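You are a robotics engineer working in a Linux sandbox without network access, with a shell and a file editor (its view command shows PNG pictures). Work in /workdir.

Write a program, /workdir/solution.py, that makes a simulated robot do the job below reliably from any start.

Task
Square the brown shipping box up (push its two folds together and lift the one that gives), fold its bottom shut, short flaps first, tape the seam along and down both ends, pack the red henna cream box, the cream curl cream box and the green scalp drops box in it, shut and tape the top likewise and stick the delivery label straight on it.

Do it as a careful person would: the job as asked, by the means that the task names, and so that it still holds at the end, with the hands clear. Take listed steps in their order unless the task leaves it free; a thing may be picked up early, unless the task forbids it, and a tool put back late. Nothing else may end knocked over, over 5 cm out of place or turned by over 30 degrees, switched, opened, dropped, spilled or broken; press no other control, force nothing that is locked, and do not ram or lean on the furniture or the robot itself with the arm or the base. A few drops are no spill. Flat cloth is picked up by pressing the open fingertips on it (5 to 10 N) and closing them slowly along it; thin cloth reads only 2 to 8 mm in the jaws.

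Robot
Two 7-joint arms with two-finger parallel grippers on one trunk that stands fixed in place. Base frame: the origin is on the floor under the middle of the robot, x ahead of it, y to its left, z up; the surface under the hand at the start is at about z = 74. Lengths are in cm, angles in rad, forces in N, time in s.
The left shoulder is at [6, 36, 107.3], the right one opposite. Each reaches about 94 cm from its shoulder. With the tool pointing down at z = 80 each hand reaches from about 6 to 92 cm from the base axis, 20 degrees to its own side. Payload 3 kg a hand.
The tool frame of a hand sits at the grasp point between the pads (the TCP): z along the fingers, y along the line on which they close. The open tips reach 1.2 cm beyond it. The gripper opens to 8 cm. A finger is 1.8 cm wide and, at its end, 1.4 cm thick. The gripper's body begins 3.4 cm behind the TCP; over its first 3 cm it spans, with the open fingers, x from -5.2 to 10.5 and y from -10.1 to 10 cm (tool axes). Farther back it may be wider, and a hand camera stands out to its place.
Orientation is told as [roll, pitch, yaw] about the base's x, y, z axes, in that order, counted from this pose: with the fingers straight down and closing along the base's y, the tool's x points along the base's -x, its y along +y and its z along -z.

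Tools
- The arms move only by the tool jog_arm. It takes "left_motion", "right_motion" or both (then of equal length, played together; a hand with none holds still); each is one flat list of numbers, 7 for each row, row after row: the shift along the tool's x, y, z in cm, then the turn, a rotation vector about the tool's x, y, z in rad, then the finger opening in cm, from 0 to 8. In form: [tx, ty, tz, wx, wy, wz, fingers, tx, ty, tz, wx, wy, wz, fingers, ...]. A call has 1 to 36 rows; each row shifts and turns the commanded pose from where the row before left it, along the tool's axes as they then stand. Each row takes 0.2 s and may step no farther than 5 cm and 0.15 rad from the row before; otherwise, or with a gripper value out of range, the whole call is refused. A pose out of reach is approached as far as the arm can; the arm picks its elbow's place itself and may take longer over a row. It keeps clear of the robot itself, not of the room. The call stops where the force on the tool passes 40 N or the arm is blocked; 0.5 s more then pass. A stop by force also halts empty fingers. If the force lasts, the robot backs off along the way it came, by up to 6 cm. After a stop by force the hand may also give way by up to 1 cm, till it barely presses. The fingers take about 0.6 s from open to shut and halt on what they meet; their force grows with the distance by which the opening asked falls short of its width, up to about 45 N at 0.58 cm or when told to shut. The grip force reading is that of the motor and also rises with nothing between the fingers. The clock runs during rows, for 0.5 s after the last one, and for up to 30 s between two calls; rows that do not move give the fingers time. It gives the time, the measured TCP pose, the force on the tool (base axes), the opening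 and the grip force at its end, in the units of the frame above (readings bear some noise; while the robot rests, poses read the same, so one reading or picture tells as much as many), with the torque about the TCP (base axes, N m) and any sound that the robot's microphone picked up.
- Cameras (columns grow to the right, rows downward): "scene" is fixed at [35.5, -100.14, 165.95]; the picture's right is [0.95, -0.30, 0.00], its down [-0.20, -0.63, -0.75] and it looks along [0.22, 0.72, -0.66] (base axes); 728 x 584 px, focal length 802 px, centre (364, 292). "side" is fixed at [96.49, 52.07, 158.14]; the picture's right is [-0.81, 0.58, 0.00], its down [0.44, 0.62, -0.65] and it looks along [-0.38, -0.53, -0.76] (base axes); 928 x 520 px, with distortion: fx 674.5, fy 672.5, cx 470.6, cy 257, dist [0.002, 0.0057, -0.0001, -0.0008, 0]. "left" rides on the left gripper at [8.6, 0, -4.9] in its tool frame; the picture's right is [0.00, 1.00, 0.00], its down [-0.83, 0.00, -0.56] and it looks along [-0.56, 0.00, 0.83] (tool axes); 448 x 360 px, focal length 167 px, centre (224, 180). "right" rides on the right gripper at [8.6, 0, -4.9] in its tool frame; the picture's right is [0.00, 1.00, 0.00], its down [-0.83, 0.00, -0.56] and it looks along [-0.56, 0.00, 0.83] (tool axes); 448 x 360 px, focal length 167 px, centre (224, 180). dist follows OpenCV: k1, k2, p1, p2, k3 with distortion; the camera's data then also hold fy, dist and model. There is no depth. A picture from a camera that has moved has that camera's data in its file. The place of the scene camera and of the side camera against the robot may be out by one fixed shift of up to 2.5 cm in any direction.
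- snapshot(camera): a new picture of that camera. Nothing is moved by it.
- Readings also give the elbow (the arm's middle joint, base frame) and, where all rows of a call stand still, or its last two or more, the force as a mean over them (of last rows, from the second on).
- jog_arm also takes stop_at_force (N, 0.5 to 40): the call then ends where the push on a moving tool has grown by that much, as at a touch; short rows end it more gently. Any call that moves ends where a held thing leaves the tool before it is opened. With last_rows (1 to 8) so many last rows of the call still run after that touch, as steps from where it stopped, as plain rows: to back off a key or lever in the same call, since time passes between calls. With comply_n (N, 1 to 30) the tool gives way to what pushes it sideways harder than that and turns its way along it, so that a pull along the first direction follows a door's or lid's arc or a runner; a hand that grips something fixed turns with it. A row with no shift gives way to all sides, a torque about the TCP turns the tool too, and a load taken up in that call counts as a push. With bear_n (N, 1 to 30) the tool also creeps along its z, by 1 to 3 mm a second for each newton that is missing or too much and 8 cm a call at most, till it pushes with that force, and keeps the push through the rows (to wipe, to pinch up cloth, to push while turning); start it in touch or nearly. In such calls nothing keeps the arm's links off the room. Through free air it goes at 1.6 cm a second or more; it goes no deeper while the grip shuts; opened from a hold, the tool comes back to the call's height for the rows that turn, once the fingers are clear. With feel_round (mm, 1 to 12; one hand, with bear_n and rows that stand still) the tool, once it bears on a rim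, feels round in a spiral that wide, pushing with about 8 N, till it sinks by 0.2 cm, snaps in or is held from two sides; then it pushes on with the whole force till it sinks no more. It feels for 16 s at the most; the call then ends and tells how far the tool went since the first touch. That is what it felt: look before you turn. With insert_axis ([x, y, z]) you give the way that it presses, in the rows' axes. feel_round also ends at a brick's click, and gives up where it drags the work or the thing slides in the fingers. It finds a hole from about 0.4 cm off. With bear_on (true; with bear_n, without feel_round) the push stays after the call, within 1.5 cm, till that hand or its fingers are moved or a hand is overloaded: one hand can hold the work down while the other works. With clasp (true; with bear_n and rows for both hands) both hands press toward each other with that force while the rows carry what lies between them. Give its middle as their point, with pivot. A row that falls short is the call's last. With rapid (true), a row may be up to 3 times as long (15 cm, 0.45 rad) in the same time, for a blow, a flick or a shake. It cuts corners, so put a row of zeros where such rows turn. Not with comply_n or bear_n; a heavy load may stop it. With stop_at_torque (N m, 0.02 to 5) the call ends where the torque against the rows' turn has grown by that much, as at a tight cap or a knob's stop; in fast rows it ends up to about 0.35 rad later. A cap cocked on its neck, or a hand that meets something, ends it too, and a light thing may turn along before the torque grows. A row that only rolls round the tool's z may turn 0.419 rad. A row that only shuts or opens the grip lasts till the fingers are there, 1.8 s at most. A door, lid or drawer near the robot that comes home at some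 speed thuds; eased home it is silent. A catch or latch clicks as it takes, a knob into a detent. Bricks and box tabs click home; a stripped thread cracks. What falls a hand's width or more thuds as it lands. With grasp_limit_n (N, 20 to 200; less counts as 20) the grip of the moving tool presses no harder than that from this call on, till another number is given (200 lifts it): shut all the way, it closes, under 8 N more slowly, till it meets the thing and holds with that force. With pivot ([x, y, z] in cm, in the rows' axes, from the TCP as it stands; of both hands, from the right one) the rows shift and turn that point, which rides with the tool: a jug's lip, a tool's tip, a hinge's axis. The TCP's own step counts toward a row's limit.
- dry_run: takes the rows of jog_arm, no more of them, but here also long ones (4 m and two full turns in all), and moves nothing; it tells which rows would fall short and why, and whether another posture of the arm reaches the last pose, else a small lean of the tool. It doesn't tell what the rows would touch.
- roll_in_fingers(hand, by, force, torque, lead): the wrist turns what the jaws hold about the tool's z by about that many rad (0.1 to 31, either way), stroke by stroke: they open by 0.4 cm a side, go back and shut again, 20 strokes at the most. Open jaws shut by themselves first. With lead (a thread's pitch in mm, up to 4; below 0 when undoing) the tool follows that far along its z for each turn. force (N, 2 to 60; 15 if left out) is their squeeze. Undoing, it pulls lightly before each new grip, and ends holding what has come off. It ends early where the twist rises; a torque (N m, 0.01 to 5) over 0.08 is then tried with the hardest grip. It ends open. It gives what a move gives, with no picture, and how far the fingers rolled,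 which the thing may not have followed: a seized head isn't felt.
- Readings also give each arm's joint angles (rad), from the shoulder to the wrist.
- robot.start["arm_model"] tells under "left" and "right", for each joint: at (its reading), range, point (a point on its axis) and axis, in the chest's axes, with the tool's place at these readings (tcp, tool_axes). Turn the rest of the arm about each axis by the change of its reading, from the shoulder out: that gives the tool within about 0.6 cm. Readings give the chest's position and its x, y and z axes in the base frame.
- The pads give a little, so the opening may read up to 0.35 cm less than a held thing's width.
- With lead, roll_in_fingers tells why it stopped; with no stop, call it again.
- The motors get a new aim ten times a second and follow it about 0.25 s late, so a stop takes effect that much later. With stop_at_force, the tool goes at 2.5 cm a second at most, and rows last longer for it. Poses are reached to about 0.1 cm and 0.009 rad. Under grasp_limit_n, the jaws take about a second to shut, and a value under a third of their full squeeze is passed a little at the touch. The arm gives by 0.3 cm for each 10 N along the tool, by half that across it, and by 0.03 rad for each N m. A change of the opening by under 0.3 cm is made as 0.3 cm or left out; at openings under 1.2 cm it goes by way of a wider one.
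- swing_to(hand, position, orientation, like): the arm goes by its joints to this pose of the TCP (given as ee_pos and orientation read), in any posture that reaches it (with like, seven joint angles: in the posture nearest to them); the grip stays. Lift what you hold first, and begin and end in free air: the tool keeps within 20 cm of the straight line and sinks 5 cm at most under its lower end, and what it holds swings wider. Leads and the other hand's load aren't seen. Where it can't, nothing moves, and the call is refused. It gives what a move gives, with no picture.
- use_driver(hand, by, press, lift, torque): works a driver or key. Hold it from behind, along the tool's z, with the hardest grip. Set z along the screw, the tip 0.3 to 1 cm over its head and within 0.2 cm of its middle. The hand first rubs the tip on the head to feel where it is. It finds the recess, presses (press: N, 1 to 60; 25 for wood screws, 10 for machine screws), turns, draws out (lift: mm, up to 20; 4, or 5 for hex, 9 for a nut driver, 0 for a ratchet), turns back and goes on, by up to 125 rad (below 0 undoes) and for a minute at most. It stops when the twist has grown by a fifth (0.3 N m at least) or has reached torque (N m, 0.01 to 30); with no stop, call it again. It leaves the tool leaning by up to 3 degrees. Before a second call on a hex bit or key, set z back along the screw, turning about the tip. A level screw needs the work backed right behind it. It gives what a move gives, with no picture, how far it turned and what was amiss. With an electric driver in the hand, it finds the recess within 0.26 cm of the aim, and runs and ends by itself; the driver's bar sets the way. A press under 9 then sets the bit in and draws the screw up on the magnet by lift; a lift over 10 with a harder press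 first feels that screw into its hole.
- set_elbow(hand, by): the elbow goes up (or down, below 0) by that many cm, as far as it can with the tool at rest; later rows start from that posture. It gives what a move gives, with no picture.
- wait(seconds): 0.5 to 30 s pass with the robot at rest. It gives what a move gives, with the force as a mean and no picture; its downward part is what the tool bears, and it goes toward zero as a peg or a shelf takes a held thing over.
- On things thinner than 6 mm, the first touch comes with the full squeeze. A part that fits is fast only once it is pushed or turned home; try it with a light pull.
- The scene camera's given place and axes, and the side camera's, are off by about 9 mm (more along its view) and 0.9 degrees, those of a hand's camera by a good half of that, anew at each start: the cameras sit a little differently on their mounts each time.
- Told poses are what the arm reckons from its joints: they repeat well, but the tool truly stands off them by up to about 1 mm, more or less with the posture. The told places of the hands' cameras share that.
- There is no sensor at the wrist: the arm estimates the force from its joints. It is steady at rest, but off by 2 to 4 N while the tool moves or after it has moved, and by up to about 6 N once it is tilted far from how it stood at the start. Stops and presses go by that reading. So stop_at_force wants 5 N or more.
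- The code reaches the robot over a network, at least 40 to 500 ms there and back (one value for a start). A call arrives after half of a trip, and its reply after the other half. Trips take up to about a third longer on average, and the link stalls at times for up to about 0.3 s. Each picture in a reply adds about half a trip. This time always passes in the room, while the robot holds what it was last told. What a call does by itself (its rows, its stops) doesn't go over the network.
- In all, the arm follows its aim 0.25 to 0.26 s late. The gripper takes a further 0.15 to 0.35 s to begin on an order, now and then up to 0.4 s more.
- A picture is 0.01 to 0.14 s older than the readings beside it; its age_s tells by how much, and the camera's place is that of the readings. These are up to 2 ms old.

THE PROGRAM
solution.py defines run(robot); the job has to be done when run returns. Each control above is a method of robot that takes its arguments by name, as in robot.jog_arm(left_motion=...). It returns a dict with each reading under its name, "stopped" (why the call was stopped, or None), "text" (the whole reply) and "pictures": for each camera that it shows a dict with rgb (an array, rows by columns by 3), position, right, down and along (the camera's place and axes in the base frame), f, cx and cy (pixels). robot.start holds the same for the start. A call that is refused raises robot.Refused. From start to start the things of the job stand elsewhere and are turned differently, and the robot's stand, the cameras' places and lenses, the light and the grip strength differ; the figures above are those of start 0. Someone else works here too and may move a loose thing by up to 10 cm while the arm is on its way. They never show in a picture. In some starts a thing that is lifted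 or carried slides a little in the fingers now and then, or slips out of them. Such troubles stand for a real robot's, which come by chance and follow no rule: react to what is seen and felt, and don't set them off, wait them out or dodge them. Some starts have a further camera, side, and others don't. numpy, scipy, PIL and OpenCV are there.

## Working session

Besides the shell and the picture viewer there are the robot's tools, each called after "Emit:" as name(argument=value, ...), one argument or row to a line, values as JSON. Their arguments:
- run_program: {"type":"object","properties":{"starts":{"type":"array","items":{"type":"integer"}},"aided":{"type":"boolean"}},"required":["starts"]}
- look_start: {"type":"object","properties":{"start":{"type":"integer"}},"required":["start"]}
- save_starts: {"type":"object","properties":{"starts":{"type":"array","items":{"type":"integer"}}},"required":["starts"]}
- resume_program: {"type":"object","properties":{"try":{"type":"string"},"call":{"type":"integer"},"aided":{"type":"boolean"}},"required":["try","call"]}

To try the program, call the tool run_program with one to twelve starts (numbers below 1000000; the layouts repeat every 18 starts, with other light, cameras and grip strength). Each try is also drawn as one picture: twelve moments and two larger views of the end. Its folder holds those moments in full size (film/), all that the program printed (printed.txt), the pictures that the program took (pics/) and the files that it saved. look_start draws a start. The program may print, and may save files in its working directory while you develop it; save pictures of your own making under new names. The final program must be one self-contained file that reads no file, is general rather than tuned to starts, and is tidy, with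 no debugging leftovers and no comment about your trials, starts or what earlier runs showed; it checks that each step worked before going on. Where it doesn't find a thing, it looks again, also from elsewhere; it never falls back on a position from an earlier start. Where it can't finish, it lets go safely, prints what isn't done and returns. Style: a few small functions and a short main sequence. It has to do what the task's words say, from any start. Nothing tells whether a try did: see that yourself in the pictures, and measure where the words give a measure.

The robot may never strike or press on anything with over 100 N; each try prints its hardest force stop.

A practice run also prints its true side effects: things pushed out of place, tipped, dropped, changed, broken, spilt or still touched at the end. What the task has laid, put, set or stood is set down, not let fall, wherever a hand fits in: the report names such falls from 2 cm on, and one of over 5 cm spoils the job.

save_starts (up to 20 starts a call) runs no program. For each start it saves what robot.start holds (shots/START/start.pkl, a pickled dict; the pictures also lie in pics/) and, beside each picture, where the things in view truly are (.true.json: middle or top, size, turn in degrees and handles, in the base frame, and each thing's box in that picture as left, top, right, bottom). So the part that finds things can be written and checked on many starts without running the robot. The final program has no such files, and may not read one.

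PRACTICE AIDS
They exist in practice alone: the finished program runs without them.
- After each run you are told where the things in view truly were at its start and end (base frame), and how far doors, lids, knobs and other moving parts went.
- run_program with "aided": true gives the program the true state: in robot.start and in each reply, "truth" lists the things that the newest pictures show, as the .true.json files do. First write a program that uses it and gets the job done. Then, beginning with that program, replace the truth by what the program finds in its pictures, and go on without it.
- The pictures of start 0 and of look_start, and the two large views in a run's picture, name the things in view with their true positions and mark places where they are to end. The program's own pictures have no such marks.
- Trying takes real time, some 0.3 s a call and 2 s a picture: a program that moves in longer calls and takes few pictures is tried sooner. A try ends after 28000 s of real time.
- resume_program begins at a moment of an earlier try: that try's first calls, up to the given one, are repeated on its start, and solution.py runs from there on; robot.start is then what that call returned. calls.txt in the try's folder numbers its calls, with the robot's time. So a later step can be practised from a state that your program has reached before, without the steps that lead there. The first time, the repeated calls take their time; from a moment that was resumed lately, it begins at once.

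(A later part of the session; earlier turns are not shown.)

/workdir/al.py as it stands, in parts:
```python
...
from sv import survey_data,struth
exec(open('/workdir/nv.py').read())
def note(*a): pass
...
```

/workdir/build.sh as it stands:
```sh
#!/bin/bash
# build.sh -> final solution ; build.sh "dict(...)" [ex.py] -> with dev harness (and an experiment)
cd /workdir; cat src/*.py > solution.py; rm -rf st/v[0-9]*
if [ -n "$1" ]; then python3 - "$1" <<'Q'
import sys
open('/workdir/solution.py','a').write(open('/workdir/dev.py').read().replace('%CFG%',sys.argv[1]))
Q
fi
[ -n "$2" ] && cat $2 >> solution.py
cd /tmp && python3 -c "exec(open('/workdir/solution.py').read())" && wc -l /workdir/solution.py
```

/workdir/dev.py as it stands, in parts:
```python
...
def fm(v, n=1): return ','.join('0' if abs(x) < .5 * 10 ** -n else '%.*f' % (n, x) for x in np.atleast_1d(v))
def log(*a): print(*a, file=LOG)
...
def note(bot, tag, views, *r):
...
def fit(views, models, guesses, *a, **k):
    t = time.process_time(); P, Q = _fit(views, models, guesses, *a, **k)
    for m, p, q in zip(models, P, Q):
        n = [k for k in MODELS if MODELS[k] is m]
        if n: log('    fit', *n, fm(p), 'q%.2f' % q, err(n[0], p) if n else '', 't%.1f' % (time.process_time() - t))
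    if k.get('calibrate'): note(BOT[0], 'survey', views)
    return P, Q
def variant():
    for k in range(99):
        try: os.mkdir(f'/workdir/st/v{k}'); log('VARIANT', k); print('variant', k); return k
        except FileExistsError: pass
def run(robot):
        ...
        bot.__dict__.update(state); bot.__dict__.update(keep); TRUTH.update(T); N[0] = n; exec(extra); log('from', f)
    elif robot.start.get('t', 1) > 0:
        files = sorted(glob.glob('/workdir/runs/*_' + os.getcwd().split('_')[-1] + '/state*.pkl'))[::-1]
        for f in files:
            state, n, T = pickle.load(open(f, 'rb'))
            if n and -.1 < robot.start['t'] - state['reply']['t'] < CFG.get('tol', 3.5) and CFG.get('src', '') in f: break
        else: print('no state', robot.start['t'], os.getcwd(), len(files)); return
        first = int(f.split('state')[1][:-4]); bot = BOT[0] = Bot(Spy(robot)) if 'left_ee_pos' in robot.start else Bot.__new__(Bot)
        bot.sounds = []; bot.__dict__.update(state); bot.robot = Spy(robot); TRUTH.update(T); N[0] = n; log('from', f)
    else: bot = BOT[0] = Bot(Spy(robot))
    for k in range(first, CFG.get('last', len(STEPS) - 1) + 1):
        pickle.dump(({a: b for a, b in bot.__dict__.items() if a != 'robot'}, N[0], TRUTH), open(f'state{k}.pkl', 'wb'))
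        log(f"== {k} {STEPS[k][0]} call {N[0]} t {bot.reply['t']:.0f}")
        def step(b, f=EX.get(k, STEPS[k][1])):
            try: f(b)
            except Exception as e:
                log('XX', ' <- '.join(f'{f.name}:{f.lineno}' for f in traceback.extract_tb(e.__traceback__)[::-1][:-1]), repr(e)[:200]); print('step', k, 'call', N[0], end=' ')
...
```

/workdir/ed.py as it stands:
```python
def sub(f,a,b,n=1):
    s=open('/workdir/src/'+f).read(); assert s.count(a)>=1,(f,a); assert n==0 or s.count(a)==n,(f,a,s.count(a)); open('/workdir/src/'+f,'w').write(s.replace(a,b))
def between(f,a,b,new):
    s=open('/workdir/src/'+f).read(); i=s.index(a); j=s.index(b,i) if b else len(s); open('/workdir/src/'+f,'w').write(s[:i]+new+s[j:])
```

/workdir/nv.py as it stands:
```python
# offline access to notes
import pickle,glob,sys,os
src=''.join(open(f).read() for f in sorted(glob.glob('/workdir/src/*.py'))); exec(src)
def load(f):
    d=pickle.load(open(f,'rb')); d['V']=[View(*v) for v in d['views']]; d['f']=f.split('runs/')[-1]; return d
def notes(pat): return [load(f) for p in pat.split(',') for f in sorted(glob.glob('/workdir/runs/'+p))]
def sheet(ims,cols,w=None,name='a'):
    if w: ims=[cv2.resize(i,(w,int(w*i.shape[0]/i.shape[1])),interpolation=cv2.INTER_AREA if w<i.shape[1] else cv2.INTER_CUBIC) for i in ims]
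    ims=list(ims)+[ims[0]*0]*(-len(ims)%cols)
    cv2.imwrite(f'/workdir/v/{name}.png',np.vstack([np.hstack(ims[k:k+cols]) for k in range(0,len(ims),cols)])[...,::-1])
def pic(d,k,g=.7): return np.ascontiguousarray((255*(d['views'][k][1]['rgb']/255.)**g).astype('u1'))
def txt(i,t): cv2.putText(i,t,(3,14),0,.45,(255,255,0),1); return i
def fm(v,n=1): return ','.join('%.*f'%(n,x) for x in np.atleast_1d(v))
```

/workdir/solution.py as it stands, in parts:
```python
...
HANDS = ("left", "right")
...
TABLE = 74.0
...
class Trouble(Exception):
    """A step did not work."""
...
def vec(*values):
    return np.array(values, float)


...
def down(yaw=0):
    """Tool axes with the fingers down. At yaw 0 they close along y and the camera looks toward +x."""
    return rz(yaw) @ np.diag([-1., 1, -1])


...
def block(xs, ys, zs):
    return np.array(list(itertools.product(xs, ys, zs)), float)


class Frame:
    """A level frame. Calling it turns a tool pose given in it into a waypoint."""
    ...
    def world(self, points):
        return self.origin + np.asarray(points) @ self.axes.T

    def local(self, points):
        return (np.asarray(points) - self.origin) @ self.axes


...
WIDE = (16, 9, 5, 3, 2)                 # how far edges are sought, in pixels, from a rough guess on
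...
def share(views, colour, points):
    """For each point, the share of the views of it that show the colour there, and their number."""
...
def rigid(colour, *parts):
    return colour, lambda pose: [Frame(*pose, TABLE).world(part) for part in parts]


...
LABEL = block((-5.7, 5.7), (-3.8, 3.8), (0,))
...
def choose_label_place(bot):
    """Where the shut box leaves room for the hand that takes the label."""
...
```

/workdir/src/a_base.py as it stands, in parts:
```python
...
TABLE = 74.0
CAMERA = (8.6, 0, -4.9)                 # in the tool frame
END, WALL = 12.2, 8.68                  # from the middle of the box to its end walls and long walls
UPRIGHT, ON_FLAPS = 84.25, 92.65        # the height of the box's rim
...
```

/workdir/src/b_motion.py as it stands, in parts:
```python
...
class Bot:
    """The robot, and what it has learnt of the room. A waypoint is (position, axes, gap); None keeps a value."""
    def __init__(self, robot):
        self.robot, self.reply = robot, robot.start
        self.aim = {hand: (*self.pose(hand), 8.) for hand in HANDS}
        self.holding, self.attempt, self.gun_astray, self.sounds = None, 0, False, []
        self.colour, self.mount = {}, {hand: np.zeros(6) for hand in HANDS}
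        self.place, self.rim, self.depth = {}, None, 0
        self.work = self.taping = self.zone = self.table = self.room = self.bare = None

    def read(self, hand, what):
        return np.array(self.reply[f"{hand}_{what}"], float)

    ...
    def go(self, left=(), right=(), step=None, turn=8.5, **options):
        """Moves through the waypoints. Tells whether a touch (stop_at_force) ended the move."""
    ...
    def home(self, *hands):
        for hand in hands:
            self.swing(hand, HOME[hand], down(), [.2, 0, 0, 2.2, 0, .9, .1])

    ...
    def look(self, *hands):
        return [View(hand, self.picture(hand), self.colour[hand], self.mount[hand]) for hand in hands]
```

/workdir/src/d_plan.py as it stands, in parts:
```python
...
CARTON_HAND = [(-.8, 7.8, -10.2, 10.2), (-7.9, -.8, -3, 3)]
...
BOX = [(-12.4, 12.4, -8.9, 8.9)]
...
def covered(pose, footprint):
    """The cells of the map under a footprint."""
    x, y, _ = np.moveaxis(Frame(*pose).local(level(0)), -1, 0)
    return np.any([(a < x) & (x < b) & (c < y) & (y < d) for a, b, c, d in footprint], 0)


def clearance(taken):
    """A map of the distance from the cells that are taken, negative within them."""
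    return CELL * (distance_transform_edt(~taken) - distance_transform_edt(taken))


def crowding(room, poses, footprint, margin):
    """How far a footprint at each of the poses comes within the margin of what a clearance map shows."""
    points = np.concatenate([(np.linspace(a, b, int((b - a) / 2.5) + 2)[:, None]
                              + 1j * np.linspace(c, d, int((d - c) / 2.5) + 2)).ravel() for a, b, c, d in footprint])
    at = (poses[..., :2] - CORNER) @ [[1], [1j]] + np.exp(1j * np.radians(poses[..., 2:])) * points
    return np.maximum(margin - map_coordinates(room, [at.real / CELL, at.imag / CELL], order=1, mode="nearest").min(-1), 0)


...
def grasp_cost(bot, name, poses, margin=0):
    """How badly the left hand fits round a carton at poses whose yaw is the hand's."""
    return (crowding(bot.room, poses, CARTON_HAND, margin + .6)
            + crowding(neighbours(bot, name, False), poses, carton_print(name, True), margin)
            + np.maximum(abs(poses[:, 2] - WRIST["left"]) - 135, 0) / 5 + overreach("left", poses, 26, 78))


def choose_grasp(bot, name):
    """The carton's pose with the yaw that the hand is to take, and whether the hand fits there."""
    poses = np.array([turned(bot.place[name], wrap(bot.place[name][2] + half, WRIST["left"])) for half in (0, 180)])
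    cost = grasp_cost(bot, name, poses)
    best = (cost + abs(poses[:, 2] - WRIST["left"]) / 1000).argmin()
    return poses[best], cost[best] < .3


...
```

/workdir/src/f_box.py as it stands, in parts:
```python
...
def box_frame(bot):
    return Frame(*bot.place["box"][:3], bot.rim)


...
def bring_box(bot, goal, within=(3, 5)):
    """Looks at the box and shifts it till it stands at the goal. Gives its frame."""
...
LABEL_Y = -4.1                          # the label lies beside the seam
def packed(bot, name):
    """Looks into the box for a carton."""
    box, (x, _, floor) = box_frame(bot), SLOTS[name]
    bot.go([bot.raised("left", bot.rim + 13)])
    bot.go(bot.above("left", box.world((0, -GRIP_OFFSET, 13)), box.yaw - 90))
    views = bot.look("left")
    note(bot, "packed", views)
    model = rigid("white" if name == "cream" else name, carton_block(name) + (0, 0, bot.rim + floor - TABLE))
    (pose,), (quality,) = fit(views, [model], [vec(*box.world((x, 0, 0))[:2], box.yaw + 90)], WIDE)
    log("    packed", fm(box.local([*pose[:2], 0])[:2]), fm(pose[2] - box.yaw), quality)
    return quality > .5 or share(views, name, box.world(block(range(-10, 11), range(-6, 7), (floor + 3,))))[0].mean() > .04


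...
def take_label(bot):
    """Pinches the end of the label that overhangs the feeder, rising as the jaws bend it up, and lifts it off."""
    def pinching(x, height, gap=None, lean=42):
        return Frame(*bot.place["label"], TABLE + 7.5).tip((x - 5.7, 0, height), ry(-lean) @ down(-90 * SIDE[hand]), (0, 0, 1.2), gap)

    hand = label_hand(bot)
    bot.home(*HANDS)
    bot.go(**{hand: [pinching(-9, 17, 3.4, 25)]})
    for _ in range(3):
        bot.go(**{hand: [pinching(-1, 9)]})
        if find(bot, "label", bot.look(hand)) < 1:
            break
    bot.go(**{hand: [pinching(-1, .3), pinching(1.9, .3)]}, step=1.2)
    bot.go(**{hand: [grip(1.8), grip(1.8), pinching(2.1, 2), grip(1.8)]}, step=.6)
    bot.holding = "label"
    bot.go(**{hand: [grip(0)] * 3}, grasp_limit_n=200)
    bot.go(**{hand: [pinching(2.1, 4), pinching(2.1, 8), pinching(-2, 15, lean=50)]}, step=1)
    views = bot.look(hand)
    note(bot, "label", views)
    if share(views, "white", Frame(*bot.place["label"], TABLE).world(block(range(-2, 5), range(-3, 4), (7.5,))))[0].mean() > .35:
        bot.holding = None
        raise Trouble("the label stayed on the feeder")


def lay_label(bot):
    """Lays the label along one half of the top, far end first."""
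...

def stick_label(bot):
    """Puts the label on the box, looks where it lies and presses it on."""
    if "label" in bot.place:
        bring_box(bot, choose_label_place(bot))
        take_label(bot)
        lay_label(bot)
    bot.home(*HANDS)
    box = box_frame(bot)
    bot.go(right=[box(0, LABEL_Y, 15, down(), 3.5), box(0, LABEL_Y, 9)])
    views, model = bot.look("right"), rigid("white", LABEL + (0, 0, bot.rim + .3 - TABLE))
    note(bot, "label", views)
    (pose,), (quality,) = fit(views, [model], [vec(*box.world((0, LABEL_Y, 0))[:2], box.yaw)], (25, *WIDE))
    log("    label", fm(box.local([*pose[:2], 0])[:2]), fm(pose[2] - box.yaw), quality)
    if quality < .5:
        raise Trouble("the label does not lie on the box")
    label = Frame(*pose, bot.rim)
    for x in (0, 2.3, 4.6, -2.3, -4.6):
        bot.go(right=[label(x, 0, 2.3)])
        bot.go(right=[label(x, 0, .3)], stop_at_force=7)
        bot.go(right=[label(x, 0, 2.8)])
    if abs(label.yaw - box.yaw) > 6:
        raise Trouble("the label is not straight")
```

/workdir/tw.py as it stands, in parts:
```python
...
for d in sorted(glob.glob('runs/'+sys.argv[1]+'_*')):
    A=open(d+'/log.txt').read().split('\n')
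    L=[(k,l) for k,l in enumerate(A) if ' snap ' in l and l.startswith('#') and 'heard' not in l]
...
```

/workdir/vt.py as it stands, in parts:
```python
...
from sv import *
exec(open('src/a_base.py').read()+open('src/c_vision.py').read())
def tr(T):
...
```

```bash
cd /workdir && python3 - <<'E'
exec(open('ed.py').read())
import re,glob
sub('b_motion.py','''            self.sounds += re.findall(r"\\w+", " ".join(re.findall("heard: (.*)", text)))\n''','')
sub('b_motion.py','self.holding, self.attempt, self.gun_astray, self.sounds = None, 0, False, []','self.holding, self.attempt, self.gun_astray = None, 0, False')
for f in glob.glob('src/*.py'):
    s=open(f).read(); s=re.sub(r'\n +(note|log)\(.*','',s); open(f,'w').write(s)
sub('f_box.py','''    views = bot.look(hand)
    if share(views, "white", Frame(*bot.place["label"], TABLE).world(block(range(-2, 5), range(-3, 4), (7.5,))))[0].mean() > .35:
''','''    feeder = Frame(*bot.place["label"], TABLE).world(block(range(-2, 5), range(-3, 4), (7.5,)))
    if share(bot.look(hand), "white", feeder)[0].mean() > .35:
''')
between('f_box.py','def stick_label(bot):',None,'''def find_label(bot):
    """Looks at the top of the box. Gives the frame of the label that lies there."""
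    box, model = box_frame(bot), rigid("white", LABEL + (0, 0, bot.rim + .3 - TABLE))
    bot.go(right=[box(0, LABEL_Y, 15, down(), 3.5), box(0, LABEL_Y, 9)])
    (pose,), (quality,) = fit(bot.look("right"), [model], [vec(*box.world((0, LABEL_Y, 0))[:2], box.yaw)], (25, *WIDE))
    if quality < .5:
        raise Trouble("the label does not lie on the box")
    return Frame(*pose, bot.rim)


def stick_label(bot):
    """Puts the label on the box and presses it on."""
    if "label" in bot.place:
        bring_box(bot, choose_label_place(bot))
        take_label(bot)
        lay_label(bot)
    bot.home(*HANDS)
    label = find_label(bot)
    for x in (0, 2.3, 4.6, -2.3, -4.6):
        bot.go(right=[label(x, 0, 2.3)])
        bot.go(right=[label(x, 0, .3)], stop_at_force=7)
        bot.go(right=[label(x, 0, 2.8)])
    if abs(find_label(bot).yaw - box_frame(bot).yaw) > 6:
        raise Trouble("the label is not straight")
''')
s=open('dev.py').read()
s=s.replace('''        if n: log('    fit',''','''        if not n and m[0] != 'card':
            b = box_frame(BOT[0]); log('    packed' if len(a[0]) == 5 else '    label', fm(b.local([*p[:2], 0])[:2]), fm(p[2] - b.yaw), q); note(BOT[0], 'in', views)
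        if n: log('    fit',''')
s=s.replace('def variant():','''_fit_box, _find_box, _is_taped, BEST = fit_box, find_box, is_taped, []
def fit_box(views, rim, pose):
    r = _fit_box(views, rim, pose)
    if BEST and BEST[0] is not views: flush()
    if not BEST or r[0] > BEST[1]: BEST[:] = views, *r, rim
    return r
def flush():
    if BEST: note(BOT[0], 'box', *BEST); BEST.clear()
def find_box(*a):
    try: return _find_box(*a)
    finally: flush()
def is_taped(bot): r = _is_taped(bot); log('    taped', r); return r
def variant():''')
s=s.replace('bot.sounds = []; ','')
open('dev.py','w').write(s)
E
grep -n "note(\|log(\|fm(\|sounds" src/*.py; ./build.sh; python3 - <<'E'
import ast,collections,builtins
s=open('/workdir/solution.py').read(); t=ast.parse(s)
loads=collections.Counter(n.id for n in ast.walk(t) if isinstance(n,ast.Name) and isinstance(n.ctx,ast.Load))
attrs=collections.Counter(n.attr for n in ast.walk(t) if isinstance(n,ast.Attribute) and isinstance(n.ctx,ast.Load))
defs={n.name for n in ast.walk(t) if isinstance(n,(ast.FunctionDef,ast.ClassDef))}
st={n.id for n in ast.walk(t) if isinstance(n,ast.Name) and isinstance(n.ctx,ast.Store)}
args={a.arg for a in ast.walk(t) if isinstance(a,ast.arg)}
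imp={(a.asname or a.name) for n in ast.walk(t) if isinstance(n,(ast.Import,ast.ImportFrom)) for a in n.names}
print('unused',[d for d in defs|st|imp if not loads[d] and not attrs[d]])
print('undefined',[l for l in loads if l not in defs|st|args|imp and not hasattr(builtins,l)])
for f in ast.walk(t):
    if isinstance(f,ast.FunctionDef):
        L={n.id for n in ast.walk(f) if isinstance(n,ast.Name) and isinstance(n.ctx,ast.Load)}
        S={n.id for n in ast.walk(f) if isinstance(n,ast.Name) and isinstance(n.ctx,ast.Store)}|{a.arg for a in f.args.args}
        if S-L-{'_'}: print(f.name,S-L-{'_'})
print(max(map(len,s.split('\n'))), sum(len(l)>130 for l in s.split('\n')), len(defs))
E
```

```text
src/c_vision.py:5:# Ranges of log(red / green), log(blue / green) and log(green), all relative to the table's colour.
src/c_vision.py:36:        red, green, blue = np.log(self.rgb).transpose(2, 0, 1)
src/f_box.py:253:        yellow = sample(np.log(view.rgb[..., 0] / view.rgb[..., 2]), pixels)
1392 /workdir/solution.py
unused ['__init__', 'CAMERA', '__call__', 'run', '_']
undefined ['trouble']
packed {'pose'}
147 13 140
```

```bash
cd /workdir && python3 - <<'E'
exec(open('ed.py').read())
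sub('a_base.py','''CAMERA = (8.6, 0, -4.9)                 # in the tool frame\n''','')
sub('f_box.py','''    (pose,), (quality,) = fit(views, [model], [vec(*box.world((x, 0, 0))[:2], box.yaw + 90)], WIDE)''','''    _, (quality,) = fit(views, [model], [vec(*box.world((x, 0, 0))[:2], box.yaw + 90)], WIDE)''')
E
grep -l "slide:[0-9]* jog_  |l" runs/0[6-9]*/log.txt | tr '\n' ' '; echo; python3 - <<'E'
exec(open('/workdir/nv.py').read())
# how near do cartons come to the standing box when they are picked for packing?
for d in sorted(glob.glob('/workdir/runs/08[29]_*')+glob.glob('/workdir/runs/090_*')):
    out=[]
    for k,name in ((7,'green'),(8,'cream'),(9,'red')):
        try: st=pickle.load(open(f'{d}/state{k}.pkl','rb'))[0]
        except FileNotFoundError: continue
        A=open(d+'/log.txt').read(); seg=A[A.index(f'== {k} '):]; seg=seg[:seg.index(f'== {k+1} ')] if f'== {k+1} ' in seg else seg
        F=[l.split()[2] for l in seg.split('\n') if l.startswith('    fit '+name)]
        p=vec(*map(float,F[-1].split(','))); b=Bot.__new__(Bot); b.__dict__.update(st); p0=b.place[name]; b.place[name]=p
        g,ok=choose_grasp(b,name); room=clearance(covered(b.place['box'][:3],BOX))
        out.append('%s %.0f%s'%(name[0],30-crowding(room,g,CARTON_HAND,30),' moved %.0f'%norm(p[:2]-p0[:2]) if norm(p[:2]-p0[:2])>1.5 else ''))
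    print(d[14:],*out,sep=' | ')
E
```

```text
runs/063_start1/log.txt runs/063_start12/log.txt runs/063_start16/log.txt runs/063_start6/log.txt runs/082_start58/log.txt runs/082_start61/log.txt runs/082_start70/log.txt runs/086_start13/log.txt runs/086_start78/log.txt runs/086_start82/log.txt runs/086_start84/log.txt runs/090_start102/log.txt runs/090_start106/log.txt 
082_start54 | g 30 | c 15 moved 3 | r 15
082_start58 | g 19 | c 14 | r 15
082_start59 | g 25 | c 12 | r 10
082_start61 | g 30 moved 6 | c 13 | r 15
082_start63
082_start65 | g 16 | c 14 | r 12
082_start69 | g 12 | c 13 | r 24
082_start70 | g 12 moved 2 | c 13 | r 8
089_start73 | g 10 | c 18 | r 16
089_start74 | g 19 | c 16 moved 6 | r 26
089_start78 | g 18 | c 17 | r 14
089_start80 | g 10 | c 17 | r 17
089_start82 | g 30 | c 11 | r 17
089_start89 | g 25 | c 15 | r 19
089_start90 | g 30 | c 12 | r 15
089_start99 | g 21 | c 14 | r 10
090_start100 | g 30 | c 11 | r 17
090_start101 | g 16 | c 17 | r 9
090_start102 | g 22 | c 17 | r 10 moved 2
090_start104 | g 9 | c 18 | r 13 moved 9
090_start105 | g 12 | c 12 | r 21
090_start106 | g 12 moved 2 | c 10 | r 16
090_start74 | g 12 moved 7 | c 21 | r 25
090_start99 | g 24 moved 6 | c 14 | r 10
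```

```bash
cd /workdir && python3 - <<'E'
exec(open('ed.py').read())
sub('d_plan.py','''    return (crowding(bot.room, poses, CARTON_HAND, margin + .6)
''','''    room = np.minimum(bot.room, clearance(covered(bot.place["box"][:3], BOX))) if bot.rim else bot.room
    return (crowding(room, poses, CARTON_HAND, margin + .6)
''')
E
./build.sh "dict()" && cp -r src bak/src_091
```

```text
1531 /workdir/solution.py
```

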